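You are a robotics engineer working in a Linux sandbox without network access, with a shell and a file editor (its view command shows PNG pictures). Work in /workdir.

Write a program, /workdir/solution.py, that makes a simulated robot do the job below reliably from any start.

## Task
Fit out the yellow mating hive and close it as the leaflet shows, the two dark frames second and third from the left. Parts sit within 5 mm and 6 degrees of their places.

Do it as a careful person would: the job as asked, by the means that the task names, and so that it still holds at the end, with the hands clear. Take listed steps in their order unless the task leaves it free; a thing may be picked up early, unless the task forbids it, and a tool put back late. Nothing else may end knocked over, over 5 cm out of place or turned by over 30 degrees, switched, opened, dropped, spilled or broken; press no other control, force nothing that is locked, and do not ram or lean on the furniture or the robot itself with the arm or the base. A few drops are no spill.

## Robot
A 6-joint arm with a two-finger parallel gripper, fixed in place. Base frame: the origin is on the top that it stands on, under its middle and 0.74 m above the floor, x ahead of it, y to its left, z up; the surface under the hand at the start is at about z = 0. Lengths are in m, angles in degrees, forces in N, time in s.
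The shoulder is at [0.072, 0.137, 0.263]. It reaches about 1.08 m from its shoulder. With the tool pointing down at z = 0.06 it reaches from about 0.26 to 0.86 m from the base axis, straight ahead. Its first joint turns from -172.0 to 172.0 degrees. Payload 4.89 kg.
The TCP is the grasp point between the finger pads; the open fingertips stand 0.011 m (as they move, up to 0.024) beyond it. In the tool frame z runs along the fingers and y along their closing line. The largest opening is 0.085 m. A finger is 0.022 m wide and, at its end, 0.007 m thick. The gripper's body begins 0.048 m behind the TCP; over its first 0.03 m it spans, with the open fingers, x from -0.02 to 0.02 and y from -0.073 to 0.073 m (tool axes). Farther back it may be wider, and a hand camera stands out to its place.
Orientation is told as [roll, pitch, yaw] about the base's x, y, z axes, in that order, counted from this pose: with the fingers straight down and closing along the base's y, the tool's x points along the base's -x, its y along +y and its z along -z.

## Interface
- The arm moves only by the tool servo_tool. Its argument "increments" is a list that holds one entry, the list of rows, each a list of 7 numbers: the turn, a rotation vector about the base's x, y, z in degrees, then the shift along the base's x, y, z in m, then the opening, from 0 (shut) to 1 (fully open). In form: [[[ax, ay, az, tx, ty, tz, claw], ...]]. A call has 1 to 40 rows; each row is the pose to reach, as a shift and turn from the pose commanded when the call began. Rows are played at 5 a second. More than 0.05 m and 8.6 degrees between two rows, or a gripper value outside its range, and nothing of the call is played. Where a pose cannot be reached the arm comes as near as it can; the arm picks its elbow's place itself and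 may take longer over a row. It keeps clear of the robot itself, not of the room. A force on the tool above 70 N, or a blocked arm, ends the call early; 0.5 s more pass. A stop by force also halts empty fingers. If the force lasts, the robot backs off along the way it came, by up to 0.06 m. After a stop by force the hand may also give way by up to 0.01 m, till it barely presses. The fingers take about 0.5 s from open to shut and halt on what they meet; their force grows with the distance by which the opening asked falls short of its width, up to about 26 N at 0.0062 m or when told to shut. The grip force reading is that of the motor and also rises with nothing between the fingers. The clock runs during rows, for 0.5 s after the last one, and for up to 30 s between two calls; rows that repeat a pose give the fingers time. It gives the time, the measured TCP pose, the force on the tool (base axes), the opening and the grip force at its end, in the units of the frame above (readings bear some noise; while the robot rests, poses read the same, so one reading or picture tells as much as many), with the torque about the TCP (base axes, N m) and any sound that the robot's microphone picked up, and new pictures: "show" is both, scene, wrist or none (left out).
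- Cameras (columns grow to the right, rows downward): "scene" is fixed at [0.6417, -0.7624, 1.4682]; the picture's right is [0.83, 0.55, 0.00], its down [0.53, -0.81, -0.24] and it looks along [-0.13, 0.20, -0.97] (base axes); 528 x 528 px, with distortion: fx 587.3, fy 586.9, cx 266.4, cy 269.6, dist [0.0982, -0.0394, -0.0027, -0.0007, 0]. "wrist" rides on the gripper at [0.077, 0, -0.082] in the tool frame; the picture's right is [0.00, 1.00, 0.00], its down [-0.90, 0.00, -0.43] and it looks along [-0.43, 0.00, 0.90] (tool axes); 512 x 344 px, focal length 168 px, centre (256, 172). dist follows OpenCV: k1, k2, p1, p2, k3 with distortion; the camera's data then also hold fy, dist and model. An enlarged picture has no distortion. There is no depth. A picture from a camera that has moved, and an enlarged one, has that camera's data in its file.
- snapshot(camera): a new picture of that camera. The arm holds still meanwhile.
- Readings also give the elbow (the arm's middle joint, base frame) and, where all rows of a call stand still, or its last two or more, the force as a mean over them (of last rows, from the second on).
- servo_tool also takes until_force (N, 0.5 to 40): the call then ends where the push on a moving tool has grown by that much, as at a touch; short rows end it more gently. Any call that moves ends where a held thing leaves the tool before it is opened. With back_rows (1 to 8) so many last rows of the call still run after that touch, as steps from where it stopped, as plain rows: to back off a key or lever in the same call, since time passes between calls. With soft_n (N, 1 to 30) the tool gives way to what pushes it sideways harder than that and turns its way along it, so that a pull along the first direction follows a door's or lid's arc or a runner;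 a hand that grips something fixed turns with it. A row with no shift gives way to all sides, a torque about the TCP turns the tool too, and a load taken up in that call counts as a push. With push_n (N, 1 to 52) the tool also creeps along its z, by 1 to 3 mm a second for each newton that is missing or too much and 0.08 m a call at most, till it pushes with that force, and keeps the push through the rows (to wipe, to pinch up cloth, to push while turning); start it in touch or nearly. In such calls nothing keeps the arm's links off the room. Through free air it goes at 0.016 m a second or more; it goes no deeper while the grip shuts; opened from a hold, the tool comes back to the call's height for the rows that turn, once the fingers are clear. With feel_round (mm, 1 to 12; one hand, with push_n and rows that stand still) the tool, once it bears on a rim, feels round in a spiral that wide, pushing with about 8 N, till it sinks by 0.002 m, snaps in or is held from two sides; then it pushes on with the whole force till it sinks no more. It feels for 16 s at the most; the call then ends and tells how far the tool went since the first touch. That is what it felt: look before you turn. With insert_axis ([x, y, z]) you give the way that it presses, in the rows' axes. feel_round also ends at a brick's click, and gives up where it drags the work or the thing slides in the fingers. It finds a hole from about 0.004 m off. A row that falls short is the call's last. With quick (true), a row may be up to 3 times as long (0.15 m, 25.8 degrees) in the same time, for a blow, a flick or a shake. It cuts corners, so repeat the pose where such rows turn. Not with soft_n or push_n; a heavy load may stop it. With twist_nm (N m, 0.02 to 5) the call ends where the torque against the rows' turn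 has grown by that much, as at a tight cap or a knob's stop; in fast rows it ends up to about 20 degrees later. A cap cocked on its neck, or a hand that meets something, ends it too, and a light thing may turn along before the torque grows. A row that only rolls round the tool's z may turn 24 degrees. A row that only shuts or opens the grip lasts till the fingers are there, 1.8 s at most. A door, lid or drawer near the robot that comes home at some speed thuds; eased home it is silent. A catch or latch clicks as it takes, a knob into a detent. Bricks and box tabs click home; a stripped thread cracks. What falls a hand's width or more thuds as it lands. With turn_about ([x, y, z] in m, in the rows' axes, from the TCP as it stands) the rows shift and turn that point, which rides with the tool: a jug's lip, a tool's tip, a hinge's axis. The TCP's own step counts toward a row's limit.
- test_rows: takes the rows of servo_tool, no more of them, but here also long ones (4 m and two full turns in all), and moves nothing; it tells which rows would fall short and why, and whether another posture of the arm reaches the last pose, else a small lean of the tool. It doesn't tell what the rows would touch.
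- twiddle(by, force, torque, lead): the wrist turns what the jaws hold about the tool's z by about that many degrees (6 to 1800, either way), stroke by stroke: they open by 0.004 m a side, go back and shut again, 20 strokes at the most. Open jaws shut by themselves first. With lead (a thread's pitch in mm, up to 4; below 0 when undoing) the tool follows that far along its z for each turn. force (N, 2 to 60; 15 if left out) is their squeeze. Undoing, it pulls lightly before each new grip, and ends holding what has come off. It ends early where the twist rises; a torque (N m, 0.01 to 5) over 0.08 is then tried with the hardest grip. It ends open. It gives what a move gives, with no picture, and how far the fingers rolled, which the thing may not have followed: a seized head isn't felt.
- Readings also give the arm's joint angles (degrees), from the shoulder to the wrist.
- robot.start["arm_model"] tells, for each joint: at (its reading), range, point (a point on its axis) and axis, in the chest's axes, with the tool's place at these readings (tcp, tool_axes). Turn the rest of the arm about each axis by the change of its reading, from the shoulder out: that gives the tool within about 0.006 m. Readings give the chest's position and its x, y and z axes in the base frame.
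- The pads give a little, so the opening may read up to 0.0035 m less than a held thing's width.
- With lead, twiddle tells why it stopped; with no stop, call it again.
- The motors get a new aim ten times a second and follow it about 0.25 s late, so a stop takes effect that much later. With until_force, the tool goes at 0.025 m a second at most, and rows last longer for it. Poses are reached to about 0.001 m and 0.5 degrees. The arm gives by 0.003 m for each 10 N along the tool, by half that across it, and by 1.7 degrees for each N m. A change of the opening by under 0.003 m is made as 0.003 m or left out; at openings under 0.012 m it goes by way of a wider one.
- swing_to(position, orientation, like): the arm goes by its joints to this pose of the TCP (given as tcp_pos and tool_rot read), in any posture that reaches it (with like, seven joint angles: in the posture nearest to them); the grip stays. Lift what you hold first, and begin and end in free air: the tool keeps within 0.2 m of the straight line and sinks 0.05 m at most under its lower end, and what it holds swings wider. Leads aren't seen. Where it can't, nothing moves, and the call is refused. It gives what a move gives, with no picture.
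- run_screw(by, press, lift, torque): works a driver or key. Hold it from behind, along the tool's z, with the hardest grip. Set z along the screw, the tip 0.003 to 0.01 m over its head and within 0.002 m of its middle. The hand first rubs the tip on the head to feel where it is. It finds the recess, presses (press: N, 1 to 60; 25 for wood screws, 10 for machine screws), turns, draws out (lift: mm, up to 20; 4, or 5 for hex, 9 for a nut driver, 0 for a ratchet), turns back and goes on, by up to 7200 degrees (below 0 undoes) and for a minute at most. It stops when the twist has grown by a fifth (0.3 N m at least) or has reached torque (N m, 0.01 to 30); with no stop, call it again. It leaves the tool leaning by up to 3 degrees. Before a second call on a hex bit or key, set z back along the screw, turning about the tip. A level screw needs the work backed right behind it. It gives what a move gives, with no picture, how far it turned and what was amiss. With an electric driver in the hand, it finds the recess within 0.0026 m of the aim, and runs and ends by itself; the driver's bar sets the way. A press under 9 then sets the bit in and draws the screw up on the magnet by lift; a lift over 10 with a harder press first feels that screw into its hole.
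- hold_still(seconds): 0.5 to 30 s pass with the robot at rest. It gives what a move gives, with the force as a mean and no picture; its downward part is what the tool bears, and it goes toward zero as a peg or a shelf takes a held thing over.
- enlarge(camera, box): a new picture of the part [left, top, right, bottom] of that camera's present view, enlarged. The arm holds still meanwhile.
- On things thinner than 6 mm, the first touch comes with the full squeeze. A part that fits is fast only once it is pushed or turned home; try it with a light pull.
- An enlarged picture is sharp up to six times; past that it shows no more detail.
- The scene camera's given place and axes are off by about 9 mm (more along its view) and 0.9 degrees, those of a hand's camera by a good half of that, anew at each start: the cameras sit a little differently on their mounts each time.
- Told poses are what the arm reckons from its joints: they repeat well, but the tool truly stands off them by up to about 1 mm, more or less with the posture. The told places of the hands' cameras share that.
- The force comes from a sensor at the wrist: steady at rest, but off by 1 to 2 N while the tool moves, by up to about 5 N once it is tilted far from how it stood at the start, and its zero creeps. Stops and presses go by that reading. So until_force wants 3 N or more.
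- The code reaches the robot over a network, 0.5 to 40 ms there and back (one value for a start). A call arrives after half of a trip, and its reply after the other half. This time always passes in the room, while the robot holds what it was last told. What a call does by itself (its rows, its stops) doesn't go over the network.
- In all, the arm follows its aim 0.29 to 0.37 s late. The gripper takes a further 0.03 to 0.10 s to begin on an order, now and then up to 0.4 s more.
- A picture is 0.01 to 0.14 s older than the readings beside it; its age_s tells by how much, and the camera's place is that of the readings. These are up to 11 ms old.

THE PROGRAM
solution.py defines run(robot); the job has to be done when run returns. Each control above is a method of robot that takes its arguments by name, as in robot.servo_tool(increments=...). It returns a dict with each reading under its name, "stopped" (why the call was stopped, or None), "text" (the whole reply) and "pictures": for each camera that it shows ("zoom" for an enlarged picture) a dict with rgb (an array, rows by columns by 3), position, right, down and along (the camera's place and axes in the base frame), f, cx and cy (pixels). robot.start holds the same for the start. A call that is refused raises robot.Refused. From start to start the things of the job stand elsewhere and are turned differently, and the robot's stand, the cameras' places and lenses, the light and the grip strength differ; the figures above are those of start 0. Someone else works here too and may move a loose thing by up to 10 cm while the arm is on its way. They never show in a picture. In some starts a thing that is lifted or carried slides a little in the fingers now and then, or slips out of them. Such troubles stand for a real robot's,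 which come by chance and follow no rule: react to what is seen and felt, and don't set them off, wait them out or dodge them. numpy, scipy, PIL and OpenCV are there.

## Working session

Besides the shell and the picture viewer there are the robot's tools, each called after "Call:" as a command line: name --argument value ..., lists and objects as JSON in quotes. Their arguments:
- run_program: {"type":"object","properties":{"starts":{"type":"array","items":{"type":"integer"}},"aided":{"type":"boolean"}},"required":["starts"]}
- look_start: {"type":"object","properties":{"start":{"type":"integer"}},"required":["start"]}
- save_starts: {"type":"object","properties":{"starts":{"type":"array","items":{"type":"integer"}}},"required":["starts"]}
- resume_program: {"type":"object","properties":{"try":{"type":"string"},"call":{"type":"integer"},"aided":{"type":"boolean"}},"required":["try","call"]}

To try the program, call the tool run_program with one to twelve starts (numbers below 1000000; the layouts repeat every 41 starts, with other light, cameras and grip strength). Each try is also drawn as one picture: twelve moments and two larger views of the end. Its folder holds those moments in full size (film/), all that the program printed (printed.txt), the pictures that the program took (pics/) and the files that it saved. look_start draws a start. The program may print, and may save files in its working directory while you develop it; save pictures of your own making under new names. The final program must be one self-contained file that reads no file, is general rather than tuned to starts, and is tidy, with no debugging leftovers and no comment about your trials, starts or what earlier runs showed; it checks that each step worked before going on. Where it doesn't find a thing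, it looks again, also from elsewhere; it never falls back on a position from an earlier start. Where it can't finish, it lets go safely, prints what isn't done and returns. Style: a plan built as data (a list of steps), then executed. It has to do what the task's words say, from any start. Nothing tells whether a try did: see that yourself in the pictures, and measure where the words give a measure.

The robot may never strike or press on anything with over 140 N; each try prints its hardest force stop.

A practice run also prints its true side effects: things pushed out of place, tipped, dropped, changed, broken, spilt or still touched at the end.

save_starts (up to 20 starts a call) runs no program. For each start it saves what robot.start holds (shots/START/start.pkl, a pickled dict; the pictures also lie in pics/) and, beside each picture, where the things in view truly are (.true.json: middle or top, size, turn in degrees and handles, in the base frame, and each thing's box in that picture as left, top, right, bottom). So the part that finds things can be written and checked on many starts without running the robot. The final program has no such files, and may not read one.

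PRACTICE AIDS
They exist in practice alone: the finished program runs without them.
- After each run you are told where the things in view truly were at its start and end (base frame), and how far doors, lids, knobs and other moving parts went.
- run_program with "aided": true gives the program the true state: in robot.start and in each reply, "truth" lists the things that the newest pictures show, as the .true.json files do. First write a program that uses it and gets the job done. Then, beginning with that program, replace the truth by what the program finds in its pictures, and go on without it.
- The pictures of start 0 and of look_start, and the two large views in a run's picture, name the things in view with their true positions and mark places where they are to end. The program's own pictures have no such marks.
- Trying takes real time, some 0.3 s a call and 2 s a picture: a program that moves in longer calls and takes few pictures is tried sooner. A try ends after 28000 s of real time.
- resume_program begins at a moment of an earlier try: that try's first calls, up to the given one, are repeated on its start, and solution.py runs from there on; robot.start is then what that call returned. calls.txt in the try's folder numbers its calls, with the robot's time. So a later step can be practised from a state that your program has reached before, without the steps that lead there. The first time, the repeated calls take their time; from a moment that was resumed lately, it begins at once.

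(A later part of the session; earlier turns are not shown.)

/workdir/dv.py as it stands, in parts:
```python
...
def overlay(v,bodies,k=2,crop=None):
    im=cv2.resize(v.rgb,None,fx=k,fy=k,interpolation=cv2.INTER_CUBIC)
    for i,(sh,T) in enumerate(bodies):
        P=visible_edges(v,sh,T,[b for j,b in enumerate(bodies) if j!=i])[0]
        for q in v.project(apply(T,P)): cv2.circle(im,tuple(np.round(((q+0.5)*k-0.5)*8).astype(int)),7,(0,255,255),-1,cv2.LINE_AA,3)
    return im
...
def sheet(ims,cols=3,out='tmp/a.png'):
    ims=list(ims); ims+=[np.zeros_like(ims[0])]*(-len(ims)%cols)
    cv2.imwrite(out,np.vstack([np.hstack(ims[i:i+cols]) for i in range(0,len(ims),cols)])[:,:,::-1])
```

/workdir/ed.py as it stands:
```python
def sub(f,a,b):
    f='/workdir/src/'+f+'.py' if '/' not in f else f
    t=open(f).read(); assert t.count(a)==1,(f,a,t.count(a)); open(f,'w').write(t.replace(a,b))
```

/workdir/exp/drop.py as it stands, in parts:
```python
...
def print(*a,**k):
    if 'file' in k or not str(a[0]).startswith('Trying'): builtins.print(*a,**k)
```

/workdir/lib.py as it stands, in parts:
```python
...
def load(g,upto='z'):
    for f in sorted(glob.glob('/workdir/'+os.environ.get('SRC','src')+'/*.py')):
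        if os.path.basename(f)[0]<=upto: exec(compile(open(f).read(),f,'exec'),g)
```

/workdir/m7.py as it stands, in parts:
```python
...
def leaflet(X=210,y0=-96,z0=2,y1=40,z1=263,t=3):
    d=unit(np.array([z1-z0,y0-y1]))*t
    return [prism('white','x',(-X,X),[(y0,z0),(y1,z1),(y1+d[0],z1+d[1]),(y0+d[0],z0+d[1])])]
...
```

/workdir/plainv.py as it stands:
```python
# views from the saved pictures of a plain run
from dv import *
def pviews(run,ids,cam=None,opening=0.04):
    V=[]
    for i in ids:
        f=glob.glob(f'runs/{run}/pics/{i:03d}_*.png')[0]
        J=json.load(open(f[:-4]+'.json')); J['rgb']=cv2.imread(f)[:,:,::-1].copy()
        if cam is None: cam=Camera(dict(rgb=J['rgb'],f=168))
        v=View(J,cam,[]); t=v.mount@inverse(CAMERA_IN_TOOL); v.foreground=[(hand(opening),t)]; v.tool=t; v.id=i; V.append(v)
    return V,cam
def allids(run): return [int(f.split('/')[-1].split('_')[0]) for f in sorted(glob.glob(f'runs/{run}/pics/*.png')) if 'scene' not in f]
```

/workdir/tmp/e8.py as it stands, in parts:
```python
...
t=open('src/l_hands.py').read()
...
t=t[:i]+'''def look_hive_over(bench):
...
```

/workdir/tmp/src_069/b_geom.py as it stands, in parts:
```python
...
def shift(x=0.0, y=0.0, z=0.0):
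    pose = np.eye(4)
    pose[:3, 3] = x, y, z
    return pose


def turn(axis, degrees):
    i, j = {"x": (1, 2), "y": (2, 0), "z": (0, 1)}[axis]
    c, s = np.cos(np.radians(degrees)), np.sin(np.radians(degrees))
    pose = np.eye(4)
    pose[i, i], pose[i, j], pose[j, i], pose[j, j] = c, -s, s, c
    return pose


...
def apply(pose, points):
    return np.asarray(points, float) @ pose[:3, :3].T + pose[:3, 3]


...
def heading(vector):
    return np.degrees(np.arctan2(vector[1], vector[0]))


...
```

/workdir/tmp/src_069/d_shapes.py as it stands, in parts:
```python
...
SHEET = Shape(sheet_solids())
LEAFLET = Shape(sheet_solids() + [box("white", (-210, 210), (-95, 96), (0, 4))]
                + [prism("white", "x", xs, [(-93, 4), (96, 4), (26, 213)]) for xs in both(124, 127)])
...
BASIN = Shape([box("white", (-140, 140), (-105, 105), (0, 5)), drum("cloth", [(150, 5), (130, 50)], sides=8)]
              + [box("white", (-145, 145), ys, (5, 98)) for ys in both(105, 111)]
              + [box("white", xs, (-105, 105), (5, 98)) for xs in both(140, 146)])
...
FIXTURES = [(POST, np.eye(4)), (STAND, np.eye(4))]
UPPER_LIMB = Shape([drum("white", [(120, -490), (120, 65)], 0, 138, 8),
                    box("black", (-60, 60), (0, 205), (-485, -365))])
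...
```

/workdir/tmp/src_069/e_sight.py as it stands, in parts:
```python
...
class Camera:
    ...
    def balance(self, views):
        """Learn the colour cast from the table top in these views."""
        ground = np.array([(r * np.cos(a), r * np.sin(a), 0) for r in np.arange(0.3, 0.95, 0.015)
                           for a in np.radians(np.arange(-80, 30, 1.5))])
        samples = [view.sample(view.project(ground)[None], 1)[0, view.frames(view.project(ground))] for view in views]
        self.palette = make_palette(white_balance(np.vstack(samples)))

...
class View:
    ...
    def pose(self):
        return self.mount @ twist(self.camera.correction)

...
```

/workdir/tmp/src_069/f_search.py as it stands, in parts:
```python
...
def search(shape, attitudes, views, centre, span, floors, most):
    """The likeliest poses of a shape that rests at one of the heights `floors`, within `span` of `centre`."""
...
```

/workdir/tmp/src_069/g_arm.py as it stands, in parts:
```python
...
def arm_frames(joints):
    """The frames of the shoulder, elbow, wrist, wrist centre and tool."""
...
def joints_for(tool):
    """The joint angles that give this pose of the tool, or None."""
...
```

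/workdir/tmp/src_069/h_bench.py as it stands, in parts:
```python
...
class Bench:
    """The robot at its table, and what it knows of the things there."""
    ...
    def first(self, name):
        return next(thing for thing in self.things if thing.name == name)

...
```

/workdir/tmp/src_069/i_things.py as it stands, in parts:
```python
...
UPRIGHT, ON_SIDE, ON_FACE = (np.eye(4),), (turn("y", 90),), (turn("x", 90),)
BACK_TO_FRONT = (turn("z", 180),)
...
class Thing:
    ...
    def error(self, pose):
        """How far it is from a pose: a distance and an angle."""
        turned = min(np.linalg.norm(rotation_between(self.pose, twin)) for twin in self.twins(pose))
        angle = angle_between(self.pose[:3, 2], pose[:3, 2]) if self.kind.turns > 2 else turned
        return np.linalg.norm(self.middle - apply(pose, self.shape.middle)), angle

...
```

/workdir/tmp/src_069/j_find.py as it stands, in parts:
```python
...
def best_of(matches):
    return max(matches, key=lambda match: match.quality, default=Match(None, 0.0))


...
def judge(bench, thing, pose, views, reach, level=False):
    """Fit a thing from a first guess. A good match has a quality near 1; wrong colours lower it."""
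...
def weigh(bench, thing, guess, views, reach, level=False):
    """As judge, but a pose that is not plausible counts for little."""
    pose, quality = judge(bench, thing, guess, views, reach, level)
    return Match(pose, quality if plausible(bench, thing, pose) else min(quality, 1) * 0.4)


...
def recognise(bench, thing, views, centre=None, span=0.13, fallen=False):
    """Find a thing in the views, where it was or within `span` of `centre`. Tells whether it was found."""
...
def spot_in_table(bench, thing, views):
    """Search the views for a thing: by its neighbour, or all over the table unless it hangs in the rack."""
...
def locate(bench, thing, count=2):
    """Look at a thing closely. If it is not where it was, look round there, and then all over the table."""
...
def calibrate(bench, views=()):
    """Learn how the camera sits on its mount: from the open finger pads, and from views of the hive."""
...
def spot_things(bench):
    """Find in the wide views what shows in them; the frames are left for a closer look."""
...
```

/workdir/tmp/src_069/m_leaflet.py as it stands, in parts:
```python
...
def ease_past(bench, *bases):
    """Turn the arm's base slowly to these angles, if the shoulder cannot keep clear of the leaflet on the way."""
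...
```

```bash
cd /workdir && cat > t90.py <<'E'
# replay the leaflet's estimates in a plain run
from plainv import *
import sys
def plain_bench(run):
    J=json.load(open(f'runs/{run}/pics/000_wrist.json'))
    class Rb: start=dict(pictures=dict(wrist=dict(rgb=np.zeros((344,512,3)),f=J['f'])),grip_width=0.085,tcp_pos=[0,0,0],tool_rot=[0,0,0],**{'joint angles':[0]*7})
    return Bench(Rb())
def views(b,run,ids,opening):
    V,_=pviews(run,ids,b.camera,opening)
    for v in V:
        q=joints_for(v.tool)
        v.foreground+=FIXTURES+([(UPPER_LIMB,arm_frames(q)[1])] if q is not None else [])
    return V
def show(t): return f'{t.middle} yaw {heading(t.pose[:3,0]):.1f}'
if __name__=='__main__':
    run=sys.argv[1]; b=plain_bench(run); ids=allids(run)
    b.wide_views=views(b,run,ids[1:9],0.085)
    spot_things(b)
    L=b.leaflet; print('wide',show(L),judge(b,L,L.pose,b.wide_views,0.005).quality, 'basin',show(b.first('basin')))
    for grp,op in eval(sys.argv[2]):
        V=views(b,run,grp,op); r=recognise(b,L,V); print(grp,r,show(L),judge(b,L,L.pose,V,0.005).quality)
        sheet([overlay(v,[(LEAFLET,L.pose),(BASIN,b.first('basin').pose)],1) for v in V],2,f'tmp/l_{grp[0]}.png')
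E
python t90.py 070_start20749 "[([24,26],.085),([29,33],.085),([48,52],.04),([402,404],0),([414,417],.04)]"; grep -h leaflet runs/*_start3/log.txt runs/*_start44/log.txt runs/*_start85/log.txt runs/*_start126/log.txt 2>/dev/null | head -30
```

```text
wide [0.368 0.36  0.133] yaw 44.3 0.7225764938279056 basin [0.555 0.576 0.049] yaw -135.8
[24, 26] True [0.303 0.296 0.132] yaw 44.5 0.8916512733267805
[29, 33] True [0.309 0.299 0.132] yaw 44.7 0.9353053716805522
[48, 52] True [0.279 0.314 0.133] yaw 28.6 1.11739651514395
[402, 404] True [0.279 0.314 0.133] yaw 28.4 1.231959124319545
[414, 417] True [0.357 0.354 0.132] yaw 42.4 1.00840219540816
  18    28    88  recognise leaflet [0, 1, 2, 3, 4, 5, 6, 7] True q [1.29 1.30 1.28 1.27] [299 295 133] err[0.0 -0.2 0.0] dyaw 0.4 tilt 0.0/0.0 25s
  18    28   177  > locate leaflet
  22    64   203  recognise leaflet [8, 9] True q [1.34] [299 295 133] err[0.2 -0.1 -0.0] dyaw 0.4 tilt 0.2/0.0 0s
  22    64   206  > carry_leaflet 
  30    87   230  > locate leaflet
  32    90   232  MOVED leaflet [-39 47 0] yaw 44.0 40.0 tilt 0 since 22
  35    95   238  recognise leaflet [10, 11] True q [1.36] [260 341 133] err[0.1 -1.3 -0.0] dyaw 0.2 tilt 0.1/0.0 0s
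 361   908  1104 STEP 17 put the leaflet back
 361   908  1104  > locate leaflet
 365   915  1111  recognise leaflet [123, 124] True q [1.40] [260 341 133] err[0.3 -0.9 -0.1] dyaw 0.1 tilt 0.1/0.0 0s
 365   915  1111  > carry_leaflet 
 373   934  1130  > locate leaflet
 375   937  1132  MOVED leaflet [40 -47 0] yaw 40.0 44.0 tilt 0 since 365
 378   944  1137  recognise leaflet [125, 126] True q [1.29] [299 295 133] err[-0.5 -0.3 0.4] dyaw 0.2 tilt 0.2/0.0 0s
  18    28    96  recognise leaflet [0, 1, 2, 3, 4, 5, 6, 7] True q [0.59 1.28 1.27 1.25] [299 295 133] err[-0.1 -0.3 -0.0] dyaw 0.4 tilt 0.1/0.0 33s
  18    28   188  > locate leaflet
  22    63   210  recognise leaflet [8, 9] True q [1.28] [299 295 133] err[0.3 0.1 -0.0] dyaw 0.4 tilt 0.1/0.0 0s
  22    63   211  > carry_leaflet 
  30    87   231  > locate leaflet
  32    89   233  MOVED leaflet [-38 47 0] yaw 44.0 41.0 tilt 0 since 22
  35    95   238  recognise leaflet [10, 11] True q [1.32] [260 341 133] err[-0.6 -0.6 0.0] dyaw -0.5 tilt 0.3/0.0 0s
 376   910  1086 STEP 19 put the leaflet back
 376   910  1086  > locate leaflet
 380   918  1092  recognise leaflet [129, 130] True q [1.15] [261 342 133] err[-0.3 0.2 -0.0] dyaw -0.5 tilt 0.2/0.0 0s
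 380   918  1092  > carry_leaflet 
 389   942  1112  > locate leaflet
 391   944  1114  MOVED leaflet [37 -47 0] yaw 41.0 44.0 tilt 0 since 380
 394   952  1119  recognise leaflet [131, 132] True q [1.23] [299 295 134] err[0.5 -0.3 0.9] dyaw 0.3 tilt 0.2/0.0 0s
```

```bash
cd /workdir && nproc; grep -h -m1 "recognise leaflet" runs/0[3-6]*/log.txt | sed 's/.*True q/q/' | awk '{print}' | python -c "
import sys,re
import numpy as np
n=0
for l in sys.stdin:
    m=re.search(r'err(?:\(old\))?\[([^\]]*)\]',l); n+=1
    if not m: continue
    e=np.linalg.norm([float(x) for x in m.group(1).split()])
    if e>4: print(l.strip())
print(n)
"; ls -d runs/05[56]_* runs/069* runs/070* runs/05[0-4]_* | tr '\n' ' '; cat src/f_search.py
```

```text
2
67
runs/052_start36 runs/053_start36 runs/054_start13 runs/054_start94 runs/055_start1 runs/055_start2049 runs/055_start3060 runs/055_start36 runs/055_start39 runs/055_start40 runs/056_start4113 runs/056_start5203 runs/056_start6317 runs/056_start7429 runs/056_start8537 runs/056_start9641 runs/069_start10753 runs/069_start11867 runs/069_start12979 runs/069_start14083 runs/069_start15199 runs/069_start16301 runs/070_start17417 runs/070_start18523 runs/070_start19637 runs/070_start20749 runs/070_start21851 runs/070_start22963 

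# ---------------------------------------------------------------- searching the table top

def resting(shape, attitude):
    """The pose of a shape in that attitude, with its middle over the origin and its foot at z = 0."""
    middle = apply(attitude, shape.middle)
    return shift(-middle[0], -middle[1], -lowest(shape, attitude)) @ attitude


def template(shape, pose, cell):
    """Weighted points that should show a colour, and points round the outline that should not."""
    count = int(shape.radius / cell) + 3
    grid = np.mgrid[-count:count + 1, -count:count + 1, 2:3].reshape(3, -1).T * [cell, cell, shape.radius]
    eyes = [shift(*apply(pose, shape.middle)) @ turn("z", azimuth) @ turn("x", lean)
            for azimuth, lean in [(0, 0)] + [(azimuth, 30) for azimuth in range(0, 360, 60)]]
    surface = []
    for eye in eyes:
        local = inverse(pose) @ eye
        reach, face = shape.cast(apply(local, grid), np.tile(-local[:3, 2], (len(grid), 1)))
        hit = np.isfinite(reach)
        points = apply(eye, grid[hit]) - reach[hit, None] * eye[:3, 2]
        surface.append(np.column_stack([points, shape.colours[face[hit]]]))
    top, around = surface[0], apply(eyes[0], grid)[:, :2]
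    apart = np.linalg.norm(around[:, None] - top[:, :2], axis=2)
    ring = (apart.min(1) > 1.2 * cell) & (apart.min(1) < 2.6 * cell)
    outside = np.column_stack([around[ring], top[apart[ring].argmin(1), 2:]])
    inside = top[apart[ring].min(0) < 3.7 * cell]
    groups = [np.random.default_rng(0).permutation(group)[:120] for group in (np.vstack(surface), inside, outside)]
    weights = [np.full(len(group), weight / len(group)) for group, weight in zip(groups, (0.5, 0.5, -0.7))]
    return np.vstack(groups)[:, :3], np.vstack(groups)[:, 3].astype(int), np.concatenate(weights)


def colour_slice(views, xs, ys, height, colour):
    """The chance of a colour at each point of a level plane, as a mean over the views."""
    plane = np.stack(np.broadcast_arrays(xs[:, None], ys, height), axis=-1)
    total, count = 0.0, 0.8
    for view in views:
        pixels = view.project(plane).clip(-9, 9999)
        shows = view.shows(plane, pixels)
        total, count = total + shows * view.camera.chances(view.sample(pixels, 0.7), colour), count + shows
    return (total / count).astype(np.float32)


def search(shape, attitudes, views, centre, span, floors, most):
    """The likeliest poses of a shape that rests at one of the heights `floors`, within `span` of `centre`."""
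    cell = np.clip(shape.radius / 13, 0.0025, 0.012)
    inner, margin = int(span / cell), int(shape.radius / cell) + 5
    xs, ys = (middle + cell * np.arange(-inner - margin, inner + margin + 1) for middle in centre[:2])
    plane = lru_cache(None)(lambda level, colour: colour_slice(views, xs, ys, floors[0] + level * 2 * cell, colour))
    layer = lru_cache(32)(lambda level, colour, weight: np.float32(weight) * plane(level, colour))
    stances = [resting(shape, attitude) for attitude in attitudes]
    templates = [(pose, *template(shape, pose, cell)) for pose in stances]
    found = []
    for (pose, points, colours, weights), floor in itertools.product(templates, floors):
        levels = np.round((points[:, 2] + floor - floors[0]) / (2 * cell))
        layers = list(map(layer, levels, colours, weights))
        yaws = np.arange(0, 360, 8)
        scores = np.zeros((len(yaws), 2 * inner + 1, 2 * inner + 1), np.float32)
        for score, yaw in zip(scores, yaws):
            cells = np.round(apply(turn("z", yaw), points)[:, :2] / cell).astype(int) + margin
            for image, (i, j) in zip(layers, cells):
                score += image[i:i + 2 * inner + 1, j:j + 2 * inner + 1]
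        highest = maximum_filter(scores, (7, 9, 9), mode=("wrap", "nearest", "nearest"))
        found += [(scores[k, i, j], shift(xs[i + margin], ys[j + margin], floor) @ turn("z", yaws[k]) @ pose)
                  for k, i, j in np.argwhere((scores == highest) & (scores > 0.06))]
    poses = []
    for _, pose in sorted(found, key=lambda item: -item[0]):
        if len(poses) < most and all(misfit(shape, pose, other) > 1.7 * cell for other in poses):
            poses.append(pose)
    return poses


def misfit(shape, pose, other):
    """How far the shape in one pose sticks out of itself in the other; none for a turn that it is alike in."""
    return shape.distance(apply(inverse(other) @ pose, shape.corners)).max()


def cover(shape, pose, views, others=()):
    """How far the surface of a shape has its own colours in the views, from 0 to 1."""
    chances = [np.zeros(3)]
    for view in views:
        eye = view.pose[:3, 3]
        aims = np.random.default_rng(0).uniform(shape.low, shape.high, (150, 3))
        rays = unit(aims - apply(inverse(pose), eye))
        reach, face = shape.cast(apply(inverse(pose), eye), rays)
        hit = np.isfinite(reach)
        points, colours = eye + reach[hit, None] * rays[hit] @ pose[:3, :3].T, shape.colours[face[hit]]
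        keep = view.frames(view.project(points)) & unhidden(points, eye, view.in_front_of(shape) + list(others))
        if keep.any():
            chances.append(view.camera.chances(view.sample(view.project(points[keep])[None], 0.7)[0], colours[keep]))
    return np.concatenate(chances).mean()
```

```bash
cd /workdir && cat > t91.py <<'E'
from t90 import *
run=sys.argv[1]; b=plain_bench(run); ids=allids(run)
b.wide_views=V=views(b,run,ids[1:9],0.085)
b.camera.balance(V); calibrate(b); spot_in_table(b,b.hive,V); calibrate(b,V)
L=b.leaflet
for shape in (LEAFLET,SHEET):
    for g in search(shape,UPRIGHT,V,(0.5,0),0.65,(0.0,),11):
        m=weigh(b,L,g,V,0.02); print(apply(g,LEAFLET.middle),round(heading(g[:3,0])),'->',apply(m.pose,LEAFLET.middle),round(heading(m.pose[:3,0])),round(m.quality,2))
    print()
T=shift(0.299,0.295,0.133)@turn('z',44)@shift(*-LEAFLET.middle)
for x in np.arange(-0.12,0.121,0.02):
    m=judge(b,L,T@shift(x),V,0.02); print(round(x,2),apply(m.pose,LEAFLET.middle),round(m.quality,2))
sheet([overlay(v,[(LEAFLET,T)],1) for v in V],3,'tmp/b.png')
E
python t91.py 070_start20749
```

```text
[0.356 0.348 0.133] 40 -> [0.368 0.36  0.133] 44 0.7
[0.32  0.312 0.133] -136 -> [0.318 0.313 0.133] -136 0.54
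[0.416 0.408 0.133] -136 -> [0.415 0.408 0.133] -136 0.49
[0.236 0.252 0.133] -136 -> [0.234 0.256 0.133] -137 0.31
[0.476 0.468 0.133] 40 -> [0.493 0.48  0.133] 43 0.56
[0.572 0.552 0.133] -136 -> [0.567 0.554 0.133] -136 0.45
[-0.1    0.468  0.133] 48 -> [-0.124  0.48   0.133] 46 0.18
[0.44  0.372 0.133] -176 -> [0.45  0.376 0.133] -176 0.19
[0.44  0.396 0.133] 112 -> [0.438 0.395 0.133] 112 0.09
[0.032 0.636 0.133] 56 -> [0.01  0.639 0.133] 51 0.14
[-0.112  0.54   0.133] -136 -> [-0.117  0.535  0.133] -135 0.24

[0.331 0.327 0.131] 40 -> [0.342 0.335 0.132] 44 0.59
[0.332 0.332 0.131] -144 -> [0.314 0.324 0.131] -140 0.42
[0.235 0.231 0.131] 40 -> [0.225 0.221 0.132] 44 0.64
[0.224 0.248 0.131] -144 -> [0.215 0.241 0.131] -142 0.48
[0.523 0.507 0.131] 40 -> [0.524 0.509 0.132] 43 0.57
[0.418 0.406 0.131] -136 -> [0.417 0.409 0.132] -136 0.5
[-0.007  0.637  0.131] 48 -> [-0.019  0.631  0.131] 48 0.16
[0.069 0.665 0.131] 32 -> [0.061 0.661 0.132] 31 0.19
[0.2   0.236 0.131] 0 -> [0.196 0.239 0.132] -1 0.17
[0.49  0.478 0.131] -136 -> [0.501 0.49  0.132] -136 0.48
[0.256 0.166 0.131] -96 -> [0.248 0.15  0.132] -98 0.1

-0.12 [0.222 0.218 0.133] 0.66
-0.1 [0.223 0.219 0.133] 0.66
-0.08 [0.234 0.229 0.133] 0.68
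-0.06 [0.258 0.253 0.133] 0.62
-0.04 [0.3   0.294 0.133] 1.06
-0.02 [0.3   0.294 0.133] 1.05
0.0 [0.3   0.294 0.133] 1.05
0.02 [0.3   0.294 0.133] 1.05
0.04 [0.321 0.315 0.133] 0.6
0.06 [0.348 0.342 0.133] 0.61
0.08 [0.367 0.36  0.133] 0.69
0.1 [0.368 0.361 0.133] 0.69
0.12 [0.379 0.371 0.133] 0.6
```

```bash
cd /workdir && cat > tmp/e86.py <<'E'
import sys; sys.path.insert(0,'/workdir')
from ed import sub
sub('i_things','''CANDY_FLIP, = turns''','''LEAFLET_MIRRORS = tuple(turn("z", side) @ shift(x) for side in (0, 180) for x in np.linspace(-0.16, 0.16, 9))
CANDY_FLIP, = turns''')
sub('i_things','''slant=-30),
                    BACK_TO_FRONT),''','''slant=-30),
                    LEAFLET_MIRRORS),''')
sub('i_things','''# mirrors: turns that it looks much the same after;''','''# mirrors: moves that it looks much the same after;''')
sub('m_leaflet','''    ease_past(bench, 45)
    locate(bench, leaflet)
    for _''','''    ease_past(bench, 45)
    locate(bench, leaflet)
    bench.leaflet_home = best_of(judge(bench, leaflet, pose, bench.wide_views, 0.01)
                                 for pose in (bench.leaflet_home, leaflet.pose)).pose
    for _''')
E
python tmp/e86.py; cat lib.py; cat > t92.py <<'E'
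from t90 import *
for run in sys.argv[1:]:
    try:
        b=plain_bench(run); ids=allids(run)
        b.wide_views=V=views(b,run,ids[1:9],0.085)
        b.camera.balance(V); calibrate(b); spot_in_table(b,b.hive,V); calibrate(b,V)
        L=b.leaflet; t=time.time(); spot_in_table(b,L,V); t=time.time()-t; w=L.pose; q=judge(b,L,w,V,0.005).quality
        C=views(b,run,ids[9:11],0.085); r=recognise(b,L,C)
        print(run,show(L),'q %.2f close %s %.2f off %.1f mm %.1f deg  %.0fs'%(q,r,judge(b,L,L.pose,C,0.005).quality,L.error(w)[0]*1e3,L.error(w)[1],t),flush=True)
    except Exception as e: print(run,'ERR',repr(e),flush=True)
E
ls -d runs/0[3-7]* | while read d; do if [ ! -f $d/log.txt ] && [ $(ls $d/pics 2>/dev/null| wc -l) -gt 100 ]; then basename $d; fi; done > tmp/plain_runs.txt; wc -l tmp/plain_runs.txt; cat tmp/plain_runs.txt | tr '\n' ' '; cat exp/drop3.py exp/flat.py exp/land.py
```

```text
import os
# dev: load src modules into the caller's namespace
import glob,os
def load(g,upto='z'):
    for f in sorted(glob.glob('/workdir/'+os.environ.get('SRC','src')+'/*.py')):
        if os.path.basename(f)[0]<=upto: exec(compile(open(f).read(),f,'exec'),g)
43 tmp/plain_runs.txt
043_start164 043_start166 043_start172 043_start182 043_start187 043_start190 044_start27 044_start28 044_start29 044_start30 044_start31 044_start32 045_start33 045_start34 045_start35 045_start37 045_start38 055_start1 055_start2049 055_start3060 055_start39 055_start40 056_start4113 056_start5203 056_start6317 056_start7429 056_start8537 056_start9641 063_start9641 064_start9641 065_start9641 069_start10753 069_start11867 069_start12979 069_start14083 069_start15199 069_start16301 070_start17417 070_start18523 070_start19637 070_start20749 070_start21851 070_start22963 _install1=install
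def install(b,name,*a):
    _install1(b,name,*a)
    if b.due(): raise Trouble('dev stop after failure')
_fit2=fit
def fit(shape,pose,views,leeway,*a,**k):
    m=_fit2(shape,pose,views,leeway,*a,**k)
    if shape is ROOF and tuple(leeway)==(3,3,3,1.5,1.5,3): print('flat?',round(m.pose[2,0]*250,2),round(m.pose[2,3]*1000,1),round(m.quality,2))
    return m
import numpy as np, collections
VARS=VARIANTS
def run(robot):
    state=dict(p=np.array(robot.start["tcp_pos"]),claw=0.0,r=robot.start,T=None)
    def move(goal,speed,**k):
        d=np.array(goal)-state['p']; n=int(np.linalg.norm(d)/(speed*0.2))+(3 if speed>0.03 else 1)
        pc=np.minimum(np.minimum(np.arange(1,n+1),np.arange(n,0,-1)),3 if speed>0.03 else 1); s=np.cumsum(pc)/pc.sum()
        rows=[[0,0,0,*(d*x),state['claw']] for x in [*s,1.0]]
        r=robot.servo_tool(increments=[np.array(rows).tolist()],**k); state['p']=np.array(r['tcp_pos']); state['r']=r
        return r['stopped']
    n=collections.Counter(); ev=collections.Counter()
    def tell(tag,z=0):
        r=robot.snapshot(camera="wrist"); T={t['name']:t for t in r.get('truth',[])}
        c=T['feed hole cork']; new=np.array([*c['centre'],c['yaw']/1000,c['tilt']/1000]); n[tag]+=1; big=False
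        if state['T'] is not None and np.abs(new-state['T']).max()>1e-4:
            ev[tag]+=1; print(tag,n[tag],round(z,4),np.round((new-state['T'])*1000),'roof',T['hive roof']['centre'],T['hive roof']['tilt'],T['mating hive body']['centre'])
            big=np.abs(new-state['T'])[:3].max()>0.0035
        state['T']=new
        return big,T
    hover=state['p'].copy(); low=hover-[0,0,0.05]
    move(low+[0,0,0.006],0.012,until_force=4); tell('start')
    for i in range(CYCLES):
        for name,(speed,force) in VARS.items():
            move(low-[0,0,0.004],speed,until_force=force); z=state['p'].copy()
            move(z+[0,0,0.005],0.012); big,T=tell(name,z[2])
            if not big and z[2]>low[2]+0.002:
                move(z,0.004); state['claw']=0.0225/0.085; move(z,0.01); move(low+[0,0,0.0005],0.01,until_force=4); state['claw']=0; move(state['p'],0.01); move(state['p'],0.01)
                move(low+[0,0,0.005],0.012); big,T=tell('regrip')
            if big or state['r']['grip_width']<0.012:
                print('END',dict(n),dict(ev)); return
    print('END',dict(n),dict(ev))
```

```bash
cd /workdir && export OMP_NUM_THREADS=1 OPENBLAS_NUM_THREADS=1; grep -v '^06[345]' tmp/plain_runs.txt | tac > tmp/pr.txt; (python t92.py $(sed -n '1~2p' tmp/pr.txt) > tmp/lf1.txt 2>&1 &) ; (python t92.py $(sed -n '2~2p' tmp/pr.txt) > tmp/lf2.txt 2>&1 &); echo ---; cat exp/drop.py; echo ---; cat exp/drop2.py; echo ---; cat src/b_geom.py; echo ---; cat resume.py; echo; cat mock3.py | head -80
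```

```text
---
# ---- dev tail: drop each part once, on purpose
_D.cap=5200
class _X: rng=None; mode=None; tried=set(); step=-1; modes=None
_MODES={'entrance slide':'lmh','feeder':'mh','candy block':'llmh','excluder':'mh','dark frame':'mh','pale frame':'mh','crown board':'mh','cork':'lmh','queen cage':'lmh','roof':'mh'}
def _drop(b):
    a=b.arm; a.set_fingers(b.load_width+0.006); b.arm.robot.hold_still(seconds=1); 
    _log(' DROP',b.load.name,_X.mode,'from',_f(apply(a.pose@b.load_pose,b.load.shape.middle),1e3,0)); _X.mode=None
    a.move(shift(z=0.004)@a.pose); a.set_fingers(0); raise Trouble('dropped on purpose')
_take0=take
def take(b,t,tr):
    if _X.mode=='l':
        _take0(b,t,tr._replace(rise=0.025)); d=_X.rng.normal(0,1,2)
        if t.name not in HANGING: b.arm.move(b.arm.pose@twist([0,0,0,*(unit(d)*np.radians(7)),0]))
        _drop(b)
    _take0(b,t,tr)
_swing0=Arm.swing
def _swing(arm,steps,speed=0.17):
    b=_D.bench
    if b.load and _X.mode in('m','h'):
        _swing0(arm,steps if _X.mode=='h' else steps[:max(2,int(len(steps)*_X.rng.uniform(0.3,0.9)))],speed); _drop(b)
    return _swing0(arm,steps,speed)
Arm.swing=_swing
_install0=install
def install(b,name,*a):
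    if _X.rng is None: _X.rng=np.random.default_rng(int(abs(b.hive.pose[0,3])*1e7)%100000)
    _X.mode=_X.rng.choice(list(_MODES[name])) if _X.rng.uniform()<_P.get(name,1) else None
    n=_D.n; t=_tm.time(); m=_X.mode
    try: _install0(b,name,*a); r='ok'
    except Trouble as e:
        r='FAILED '+str(e)
        loose=[x for x in b.things if x.name==name and x.seat is None]
    if m: _log(' RESULT',name,m,r,'calls',_D.n-n,'%.0fs'%(_tm.time()-t))
    if r!='ok': builtins.print(name,m,r)
_P={'pale frame':0.5,'dark frame':0.6,'crown board':0.5,'roof':0.5,'feeder':0.6}
import builtins
def print(*a,**k):
    if 'file' in k or not str(a[0]).startswith('Trying'): builtins.print(*a,**k)
---
_P={n:float(n in HANGING) for n in KINDS}; _P['pale frame']=0.8
for _n in HANGING: _MODES[_n]='mmmmh'
_D.stop=14
---
# ---------------------------------------------------------------- poses and solids

def shift(x=0.0, y=0.0, z=0.0):
    pose = np.eye(4)
    pose[:3, 3] = x, y, z
    return pose


def turn(axis, degrees):
    i, j = {"x": (1, 2), "y": (2, 0), "z": (0, 1)}[axis]
    c, s = np.cos(np.radians(degrees)), np.sin(np.radians(degrees))
    pose = np.eye(4)
    pose[i, i], pose[i, j], pose[j, i], pose[j, j] = c, -s, s, c
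    return pose


def twist(step):
    """The pose made of a shift (the first three numbers) and a rotation vector in radians."""
    pose = shift(*step[:3])
    pose[:3, :3] = Rotation.from_rotvec(step[3:]).as_matrix()
    return pose


def inverse(pose):
    result = np.eye(4)
    result[:3, :3] = pose[:3, :3].T
    result[:3, 3] = -pose[:3, :3].T @ pose[:3, 3]
    return result


def apply(pose, points):
    return np.asarray(points, float) @ pose[:3, :3].T + pose[:3, 3]


def unit(vectors):
    return vectors / np.maximum(np.linalg.norm(vectors, axis=-1, keepdims=True), 1e-12)


def heading(vector):
    return np.degrees(np.arctan2(vector[1], vector[0]))


def angle_between(a, b):
    return np.degrees(np.arccos(np.clip(unit(np.asarray(a, float)) @ unit(np.asarray(b, float)), -1, 1)))


def rotation_between(a, b):
    """The rotation vector, in degrees about the base's axes, that turns pose a into pose b."""
    return Rotation.from_matrix(b[:3, :3] @ a[:3, :3].T).as_rotvec(degrees=True)


def box(colour, xs, ys, zs):
    return colour, np.array(list(itertools.product(xs, ys, zs)), float)


def prism(colour, axis, span, outline):
    """A convex outline in the two other axes, drawn out along the given one."""
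    return colour, np.array([np.insert(np.array(corner, float), "xyz".index(axis), end)
                             for end in span for corner in outline])


def drum(colour, rings, x=0.0, y=0.0, sides=24):
    """A round solid through (diameter, height) rings."""
    angles = np.arange(sides) * 2 * np.pi / sides
    return colour, np.array([(x + d / 2 * np.cos(a), y + d / 2 * np.sin(a), z) for d, z in rings for a in angles])


def both(low, high):
    """A span and its mirror image."""
    return (low, high), (-high, -low)


class Shape:
    """A union of coloured convex solids."""

    def __init__(self, solids):
        planes, colours, edges, self.first = [], [], [], []
        self.parts, self.solids = solids, [corners * MM for _, corners in solids]
        for (colour, _), corners in zip(solids, self.solids):
            faces = ConvexHull(corners).equations
            faces = faces[np.unique(np.round(faces * [1e3, 1e3, 1e3, 1e5]) + 0.0, axis=0, return_index=True)[1]]
            touches = (np.abs(corners @ faces[:, :3].T + faces[:, 3]) < 1e-6).astype(int)
            edges += [(corners[i], corners[j]) for i, j in np.argwhere(np.triu(touches @ touches.T >= 2, 1))]
            self.first.append(len(colours))
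            planes.append(faces)
            colours += [list(COLOURS).index(colour)] * len(faces)
        self.planes, self.colours, self.edges = np.vstack(planes), np.array(colours), np.array(edges)
        self.owners = np.searchsorted(self.first, np.arange(len(colours)), side="right") - 1
        self.corners = np.vstack(self.solids)
        self.low, self.high = self.corners.min(0), self.corners.max(0)
        self.middle = (self.low + self.high) / 2
        self.radius = np.linalg.norm(self.corners - self.middle, axis=1).max()
        self.wire = np.unique(self.along_edges(0.005, ends=True)[0].round(5), axis=0)
        self.cores = np.array([corners.mean(0) for corners in self.solids])

    def along_edges(self, spacing, ends=False):
        """Points along all edges, with the edges' directions."""
        start, run = self.edges[:, 0], self.edges[:, 1] - self.edges[:, 0]
        counts = np.maximum(1, np.round(np.linalg.norm(run, axis=1) / spacing)).astype(int)
        edge = np.repeat(np.arange(len(run)), counts + ends)
        rank = np.arange(len(edge)) - np.searchsorted(edge, edge)
        share = (rank + (0 if ends else 0.5)) / counts[edge]
        return start[edge] + run[edge] * share[:, None], unit(run[edge])

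    def cast(self, origins, rays):
        """How far each ray goes till it meets the shape, and the face that it meets."""
        slope = rays @ self.planes[:, :3].T
        slope[np.abs(slope) < 1e-9] = 1e-9
        reach = -(origins @ self.planes[:, :3].T + self.planes[:, 3]) / slope
        entries = np.where(slope < 0, reach, -np.inf)
        enter = np.maximum.reduceat(entries, self.first, axis=1)
        leave = np.minimum.reduceat(np.where(slope > 0, reach, np.inf), self.first, axis=1)
        enter[(enter > leave) | (enter <= 0)] = np.inf
        return enter.min(1), np.where(self.owners == enter.argmin(1)[:, None], entries, -np.inf).argmax(1)

    def outline(self, origin, spacing):
        """The edges that show from `origin`: points, the way across, and the colour on each side (-1 beyond)."""
        points, directions = self.along_edges(spacing)
        ranges = np.linalg.norm(points - origin, axis=1)
        across = unit(np.cross(points - origin, directions))
        shows, adjoins, faces = True, False, []
        for side in (-8e-5, 8e-5):
            reach, face = self.cast(origin, unit(points + side * across - origin))
            in_plane = np.abs((points * self.planes[face, :3]).sum(1) + self.planes[face, 3]) < 2e-5
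            here = in_plane & (np.abs(reach - ranges) < 0.002)
            shows, adjoins = shows & (here | (reach > ranges)), adjoins | here
            faces.append(np.where(np.isfinite(reach), face, -1))
        faces = np.column_stack(faces)
        colours = np.where(faces < 0, -1, self.colours[faces])
        smooth = (colours[:, 0] == colours[:, 1]) & (self.planes[faces, :3].prod(1).sum(1) > 0.88)
        keep = shows & adjoins & ~smooth
        return points[keep], across[keep], colours[keep]

    def distance(self, points):
        """A lower bound on each point's distance from the shape, negative inside it."""
        heights = points @ self.planes[:, :3].T + self.planes[:, 3]
        return np.maximum.reduceat(heights, self.first, axis=1).min(1)


def lowest(shape, pose):
    return apply(pose, shape.corners)[:, 2].min()


def joined(bodies):
    """One shape made of several (shape, pose) bodies."""
    return Shape([(colour, apply(pose, corners * MM) / MM)
                  for shape, pose in bodies for colour, corners in shape.parts])


def gap(shape_a, pose_a, shape_b, pose_b, enough=0.02):
    """The clearance between two shapes, counted up to `enough`."""
    least = enough
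    relative = inverse(pose_b) @ pose_a
    corners = apply(relative, shape_a.corners)
    if (corners.min(0) > shape_b.high + enough).any() or (corners.max(0) < shape_b.low - enough).any():
        return least
    for points, shape in ((apply(relative, shape_a.wire), shape_b), (apply(inverse(relative), shape_b.wire), shape_a)):
        near = ((points > shape.low - enough) & (points < shape.high + enough)).all(1)
        if near.any():
            least = min(least, shape.distance(points[near]).min())
    return least


def overlap(shape_a, pose_a, shape_b, pose_b):
    """Whether two shapes run into each other by more than errors of sight account for."""
    return (gap(shape_a, pose_a, shape_b, pose_b, MM) < -0.0045
            or shape_b.distance(apply(inverse(pose_b) @ pose_a, shape_a.cores)).min() < -0.003)
---
# resume.py RUN STEP [STOP]: build solution.py that goes on from that step of that run
import sys,pickle,os
run,step=sys.argv[1],int(sys.argv[2])
S=[s for s in pickle.load(open(f'runs/{run}/log.pkl','rb'))[1] if s['step']==step][0]
open('tmp/res.py','w').write('_D.resume=%r\n_D.stop=%s\n'%(pickle.dumps(S,2),sys.argv[3] if len(sys.argv)>3 else None))
os.system('python build.py exp/log.py tmp/res.py'); print('call',S['n'])

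# mock3.py seed...: the mock with random troubles, to find crashes
from mock import *
import mock,traceback,collections
S0=Mock.servo_tool
def one(seed):
    rng=np.random.default_rng(seed); s=int(rng.choice([2,3,4,5,6,7,10,11,12,13,14,15,0,8,1,17,18])); P=rng.choice([0.05,0.15,0.3]); C={}; stuck=[0]
    def fall(b,t,at):
        room=Room(b.bodies(t)); atts=list(t.kind.lying)+[np.eye(4)]*(t.name not in HANGING)
        for k in range(500):
            p=at[:2]+rng.normal(0,0.02+k*0.001,2); z=ground_heights(room.bodies,[p])[0]
            T=shift(*p,z+0.0002)@turn('z',rng.uniform(0,360))@resting(t.shape,atts[rng.integers(len(atts))])
            if z<0.014 and room.gap_to(t.shape,T)>0: return handiest(t,T) if T[2,2]<0.8 else T
    def servo(m,increments,**g):
        b=m.bench; R=np.array(increments[0])
        if not C.get('on'): return S0(m,increments,**g)
        if rng.random()<P/40: raise Mock.Refused('x')
        if g and b.load and R[-1,5]<-0.015 and rng.random()<P/3 and not stuck[0]: stuck[0]=int(rng.choice([1,3,8,11,20]))
        if (g and stuck[0] and b.load and R[-1,5]<-0.015) or rng.random()<(P/6 if g else P/60):
            stuck[0]=max(0,stuck[0]-1)
            r=S0(m,[R[:max(1,len(R)//2)].tolist()],**g); r['stopped']='force'; return r
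        if b.load and m.hold and rng.random()<P/12:
            m.hold=0; C['TR'][b.load]=fall(b,b.load,apply(m.T@b.load_pose,b.load.shape.middle))
        if not b.load and R[-1,6]==0 and rng.random()<P/3: m.hold=0
        if not b.load and rng.random()<P/40:
            L=[t for t in b.loose() if t.name not in HANGING]
            if L: t=L[rng.integers(len(L))]; T=fall(b,t,t.middle); C['TR'][t]=T if T is not None else C['TR'][t]
        return S0(m,increments,**g)
    Mock.servo_tool=servo
    def steps(b,TR):
        C['TR']=TR
        def on(b):
            C['on']=1; rec,jd=G['recognise'],G['judge']
            G['recognise']=lambda *a,**k: rng.random()>P/3 and rec(*a,**k)
            G['judge']=lambda *a,**k: Match(shift(*rng.normal(0,0.005,2))@jd(*a,**k).pose,rng.random()) if rng.random()<P/2 else jd(*a,**k)
            def sl(bench,views):
                if rng.random()<P/2: bench.load_pose=inverse(bench.arm.pose)@shift(z=-rng.uniform(0,0.008))@bench.arm.pose@bench.load_pose
            G['study_load']=sl
            def sd(bench,tr,*a):
                th=bench.load; O['set_down'](bench,tr,*a); TR[th]=th.pose
            G['set_down']=sd
        return PLAN[:1]+[('on',on)]+PLAN[1:]
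    def ex(bench,steps):
        for n,(w,action,*a) in enumerate(steps):
            try: action(bench,*a)
            except Trouble as t: print('\nSTOP at',w,':',t); return False
            except Exception: print('\nCRASH',traceback.format_exc()[-1200:]); return False
        return True
    mock.execute=ex
    print('seed',seed,'P',P,end=' '); play(s,None,steps)
for a in sys.argv[1:]: one(int(a))
```

```bash
cd /workdir && grep -H "RESULT" runs/*/log.txt | sed 's#runs/##; s#/log.txt:##' | awk '{ $2="";$3="";$4=""; print}' | grep -v " ok " ; echo; for r in $(grep -l RESULT runs/*/log.txt | cut -d/ -f2 | cut -d_ -f1 | sort -u); do echo $r ok $(cat runs/${r}_*/log.txt | grep RESULT | grep -c " ok ") fail $(cat runs/${r}_*/log.txt | grep RESULT | grep -vc " ok "); done; echo; echo slips in natural runs; grep -l -E "slipped out|left the tool|did not come up" runs/0[3-7]*/printed.txt | wc -l; ls -d runs/0[3-7]* | wc -l; grep -H -E "slipped out|left the tool|did not come up" runs/0[3-7]*/printed.txt | cut -c1-130; cat mock.py
```

```text
022_start12    RESULT candy block h FAILED the candy block would not go into its place calls 218 636s
022_start12    RESULT excluder m FAILED the hand met something on its way to the excluder calls 195 812s
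022_start121109    dark frame m FAILED the dark frame was not found calls 133 591s
022_start121195    pale frame m FAILED no way was found to take the pale frame calls 33 101s
022_start121281    crown board m FAILED the fingers missed the crown board calls 86 154s
022_start121392    queen cage h FAILED no way was found to take the queen cage calls 69 358s
022_start13    RESULT candy block h FAILED the candy block would not go into its place calls 531 2134s
022_start13    RESULT excluder m FAILED the excluder was not found calls 163 599s
022_start14    RESULT excluder m FAILED the excluder is not where it was calls 144 472s
022_start15    RESULT entrance slide h FAILED the entrance slide was not found calls 135 1730s
022_start15    RESULT excluder m FAILED the excluder was not found calls 122 541s
022_start15    RESULT dark frame m FAILED the excluder was not found calls 134 610s
022_start16    RESULT candy block l FAILED no way was found to take the candy block calls 75 835s
022_start16    RESULT excluder m FAILED no way was found to take the excluder calls 73 261s
022_start16    RESULT dark frame m FAILED the hive was not found calls 71 282s
022_start16    RESULT dark frame m FAILED the hive was not found calls 24 126s
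022_start16    RESULT pale frame m FAILED the hive was not found calls 26 67s
022_start16    RESULT pale frame h FAILED the hive was not found calls 26 81s
022_start16    RESULT pale frame m FAILED the hive was not found calls 26 73s
022_start16    RESULT cork l FAILED the hive was not found calls 32 81s
022_start16    RESULT queen cage l FAILED the hive was not found calls 18 50s
022_start16    RESULT roof h FAILED the hive was not found calls 18 47s
022_start19    RESULT entrance slide m FAILED no way was found to take the entrance slide calls 67 407s
022_start19    RESULT dark frame m FAILED the dark frame was not found calls 179 934s
022_start19    RESULT pale frame m FAILED no way was found to take the pale frame calls 111 769s
022_start19    RESULT queen cage h FAILED the entrance slide was not found calls 122 1138s
041_start123    RESULT dark frame m FAILED no way was found to take the dark frame calls 104 513s
041_start123    RESULT pale frame m FAILED no way was found to take the dark frame calls 72 536s
041_start123    RESULT pale frame m FAILED no way was found to take the dark frame calls 89 496s
041_start123    RESULT pale frame m FAILED no way was found to take the dark frame calls 108 698s
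041_start127    RESULT dark frame m FAILED the dark frame does not stay in its place calls 491 2169s
041_start1271123    dark frame m FAILED the dark frame does not stay in its place calls 436 1703s
041_start133    RESULT excluder m FAILED no way was found to take the excluder calls 94 352s
041_start133    RESULT dark frame m FAILED no way was found to take the excluder calls 73 310s
041_start133    RESULT dark frame h FAILED no way was found to take the excluder calls 87 432s
041_start133    RESULT pale frame m FAILED no way was found to take the excluder calls 106 494s
041_start133    RESULT pale frame m FAILED no way was found to take the excluder calls 119 590s
041_start133    RESULT pale frame m FAILED no way was found to take the excluder calls 139 659s
041_start140    RESULT dark frame m FAILED the pale frame would not go into its place calls 378 1680s
041_start146    RESULT dark frame m FAILED the dark frame does not stay in its place calls 510 2258s
041_start1461216    dark frame m FAILED the dark frame does not stay in its place calls 451 1809s
041_start148    RESULT excluder m FAILED the excluder was not found calls 173 602s
041_start148    RESULT dark frame m FAILED the excluder was not found calls 167 820s
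041_start148    RESULT dark frame h FAILED the excluder was not found calls 236 1245s
041_start148    RESULT pale frame h FAILED the excluder was not found calls 225 1210s
042_start123    RESULT dark frame m FAILED the dark frame is not where it was calls 136 557s
042_start133    RESULT dark frame m FAILED the dark frame has moved calls 129 907s
042_start140    RESULT excluder m FAILED the excluder was not found calls 173 1407s
042_start146    RESULT pale frame m FAILED no way was found to take the pale frame calls 79 521s
042_start148    RESULT excluder m FAILED no way was found to take the excluder calls 81 521s

022 ok 36 fail 26
041 ok 5 fail 19
042 ok 11 fail 5

slips in natural runs
27
123
runs/031_start24/printed.txt:Trying again: the arm was stopped on its way (stopped in row 16: the held thing left the tool; the co
runs/031_start54/printed.txt:Trying again: the candy block did not come up.
runs/031_start54/printed.txt:Trying again: the pale frame did not come up.
runs/031_start55/printed.txt:Trying again: the pale frame did not come up.
runs/035_start2/printed.txt:Trying again: the crown board did not come up.
runs/035_start2/printed.txt:Trying again: the arm was stopped on its way (stopped in row 8: the held thing left the tool; the comm
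runs/035_start3/printed.txt:Trying again: the arm was stopped on its way (stopped in row 4: the held thing left the tool; the comm
runs/035_start57/printed.txt:Trying again: the excluder did not come up.
runs/035_start60/printed.txt:Trying again: the arm was stopped on its way (stopped in row 4: the held thing left the tool; the com
runs/035_start60/printed.txt:Trying again: the feeder did not come up.
runs/037_start88/printed.txt:Trying again: the arm was stopped on its way (stopped in row 6: the held thing left the tool; the com
runs/037_start88/printed.txt:Trying again: the excluder did not come up.
runs/037_start88/printed.txt:Trying again: the dark frame did not come up.
runs/037_start93/printed.txt:Trying again: the pale frame did not come up.
runs/038_start100/printed.txt:Trying again: the roof did not come up.
runs/038_start93/printed.txt:Trying again: the dark frame did not come up.
runs/039_start137/printed.txt:Trying again: the pale frame did not come up.
runs/039_start138/printed.txt:Trying again: the dark frame did not come up.
runs/039_start146/printed.txt:Trying again: the arm was stopped on its way (stopped in row 21: the held thing left the tool; the c
runs/039_start146/printed.txt:Trying again: the dark frame did not come up.
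runs/039_start146/printed.txt:Trying again: the arm was stopped on its way (stopped in row 17: the held thing left the tool; the c
runs/039_start147/printed.txt:Trying again: the arm was stopped on its way (stopped in row 5: the held thing left the tool; the co
runs/043_start187/printed.txt:Trying again: the arm was stopped on its way (stopped in row 17: the held thing left the tool; the c
runs/043_start187/printed.txt:Trying again: the pale frame did not come up.
runs/044_start27/printed.txt:Trying again: the feeder slipped out.
runs/044_start27/printed.txt:Trying again: the candy block did not come up.
runs/044_start28/printed.txt:Trying again: the candy block did not come up.
runs/044_start28/printed.txt:Trying again: the pale frame did not come up.
runs/045_start35/printed.txt:Trying again: the dark frame did not come up.
runs/055_start39/printed.txt:Trying again: the queen cage did not come up.
runs/056_start7429/printed.txt:Trying again: the arm was stopped on its way (stopped in row 6: the held thing left the tool; the c
runs/056_start8537/printed.txt:Trying again: the pale frame did not come up.
runs/056_start9641/printed.txt:Trying again: the pale frame did not come up.
runs/068_start0/printed.txt:Trying again: the arm was stopped on its way (stopped in row 34: the held thing left the tool; the com
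runs/068_start22/printed.txt:Trying again: the arm was stopped on its way (stopped in row 9: the held thing left the tool; the com
runs/069_start10753/printed.txt:Trying again: the entrance slide slipped out.
runs/069_start10753/printed.txt:Trying again: the arm was stopped on its way (stopped in row 5: the held thing left the tool; the 
runs/070_start20749/printed.txt:Trying again: the pale frame did not come up.
runs/070_start20749/printed.txt:Trying again: the arm was stopped on its way (stopped in row 8: the held thing left the tool; the 
runs/070_start20749/printed.txt:Trying again: the arm was stopped on its way (stopped in row 5: the held thing left the tool; the 
# mock.py N...: the whole program on a kinematic stand-in, with sight replaced by the truth
from dv import *
import dv
G=dv.__dict__; import builtins; print=builtins.print
KNOWN={10:(302,313,46),13:(316,329,43),15:(287,359,41),24:(300,397,45),4:(310,320,44),22:(295,265,45)}
class Mock:
    class Refused(Exception): pass
    def __init__(s,st): s.start=st; s.q=np.delete(st['joint angles'],2); s.T=Arm(s).pose; s.w=0.085; s.t=0; s.hold=0; s.n=0; s.pics=0; s.top=0; s.bench=None
    def reply(s):
        return {'tcp_pos':s.T[:3,3].copy(),'tool_rot':Rotation.from_matrix((s.T@DOWN)[:3,:3]).as_euler('xyz',degrees=True),'grip_width':s.w,'joint angles':np.insert(s.q,2,0),'stopped':None,'text':'','ft_force':np.zeros(3),'torque':np.zeros(3)}
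    def servo_tool(s,increments,**g):
        R=np.array(increments[0]); assert 1<=len(R)<=40; T0=s.T; s.n+=1
        for r in R:
            T=T0.copy(); T[:3,:3]=Rotation.from_rotvec(r[:3],degrees=True).as_matrix()@T0[:3,:3]; T[:3,3]+=r[3:6]
            assert np.linalg.norm((T-s.T)[:3,3])<=0.05 and np.linalg.norm(rotation_between(s.T,T))<=8.6,'row too long'
            q=joints_for(T)
            if q is None: print('[unreachable row]',end='')
            elif s.q[4]>0:
                if np.abs(q-s.q).max()>25: print('[jump %.0f]'%np.abs(q-s.q).max(),end='')
                s.q=q
            s.T=T; s.t+=0.2
            b=s.bench
            if b and b.load: s.top=max(s.top,apply(T@b.load_pose,b.load.shape.corners)[:,2].min())
        s.w=max(R[-1,6]*0.085,s.hold if R[-1,6]==0 else 0); s.t+=0.5
        return s.reply()
    def swing_to(s,position,orientation,like): s.q=np.delete(like,2); s.T=tool_pose(s.q); return s.reply()
    def snapshot(s,**k):
        E=s.T@CAMERA_IN_TOOL; s.pics+=1; p=dict(rgb=np.zeros((344,512,3),np.uint8),f=168,cx=256,cy=172,position=E[:3,3],right=E[:3,0],down=E[:3,1],along=E[:3,2])
        return dict(pictures=dict(wrist=p,zoom=p))
    enlarge=snapshot
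O={k:G[k] for k in('set_down','take','let_go','next_transfer','carry_leaflet')}
def play(s,change=None,steps=None):
    tb=truth_bench(s); rb=Mock(pickle.load(open(f'shots/{s}/start.pkl','rb'))); b=rb.bench=Bench(rb); t0=time.time()
    for n,T in pickle.load(open('tmp/furn.pkl','rb'))[s].items(): tb.first(n).pose=shift(*T[:2,3])@turn('z',heading(T[:3,0]))
    rack=tb.first('frame rack'); ex=tb.first('excluder').pose; H=[t.middle for t in tb.known() if t.name in HANGING]
    rack.pose=shift(*np.mean(H,0)[:2])@turn('z',heading(ex[:3,0]))
    if apply(inverse(rack.pose),tb.first('roof').middle)[1]>0: rack.pose=rack.pose@turn('z',180)
    TR={t:u.pose for t,u in zip(b.things,tb.things)}
    if change: change(b,TR)
    def rec(bench,thing,views,*a,**k):
        if TR[thing] is None or not views: return False
        bench.settle(thing,TR[thing]); return True
    def take(bench,thing,tr): rb.hold=tr.grip.width; rb.top=0; O['take'](bench,thing,tr)
    def let_go(bench):
        th=bench.load; O['let_go'](bench); TR[th]=th.pose
        if rb.top>0.2: print('[high %.0f]'%(rb.top*1e3),end='')
    def sd(bench,tr):
        th=bench.load; O['set_down'](bench,tr); TR[th]=th.pose
    def nt(bench,thing,spot):
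        t=time.time(); c,tr=O['next_transfer'](bench,thing,spot); sl=lambda T:angle_between(T[:3,2],(0,0,-1))
        if tr.drop or tr.cost>3 or tr.spot.way is not spot.way or time.time()-t>8: print('%s%s %.1f(%d,%d,o%d%s)%s'%(c.name[:3],'' if tr.spot.way is spot.way else '*' if tr.spot.base else '#',tr.cost,sl(c.pose@tr.grip.pose),sl(tr.spot.goal@tr.grip.pose),(tr.opening-tr.grip.width)*500+.5,',d%d'%(tr.drop*1e3) if tr.drop else '','%.0fs'%(time.time()-t) if time.time()-t>8 else ''),end=' ',flush=True)
        return c,tr
    def cl(bench,target):
        rb.hold=0.003; T=bench.leaflet.pose; TR[bench.leaflet]=target; d=inverse(T)@target; print('L(%.0f,%.0f,%.0f)'%(*d[:2,3]*1e3,heading(d[:3,0])),end=' '); O['carry_leaflet'](bench,target)
    G.update(set_down=sd,print=lambda *a,**k:print(*[str(x)[:70] for x in a],end='|'),recognise=rec,take=take,let_go=let_go,next_transfer=nt,carry_leaflet=cl,study_load=lambda *a:0,calibrate=lambda *a:0,find_rack=lambda bench,v:rec(bench,bench.first('frame rack'),[1]),
             judge=lambda bench,thing,pose,*a,**k:Match(nearest_twin(thing,TR[thing],pose),1.0))
    Camera.balance=lambda *a:0
    print(s,end=': ',flush=True)
    ok=execute(b,PLAN if steps is None else steps(b,TR)); ok2=execute(b,TIDY_UP)
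    print('OK' if ok and ok2 else 'FAIL','robot %.0fs calls %d pics %d cpu %.0fs'%(rb.t,rb.n,rb.pics,time.time()-t0),flush=True)
if __name__=='__main__':
    for s in map(int,sys.argv[1:]): play(s)
```

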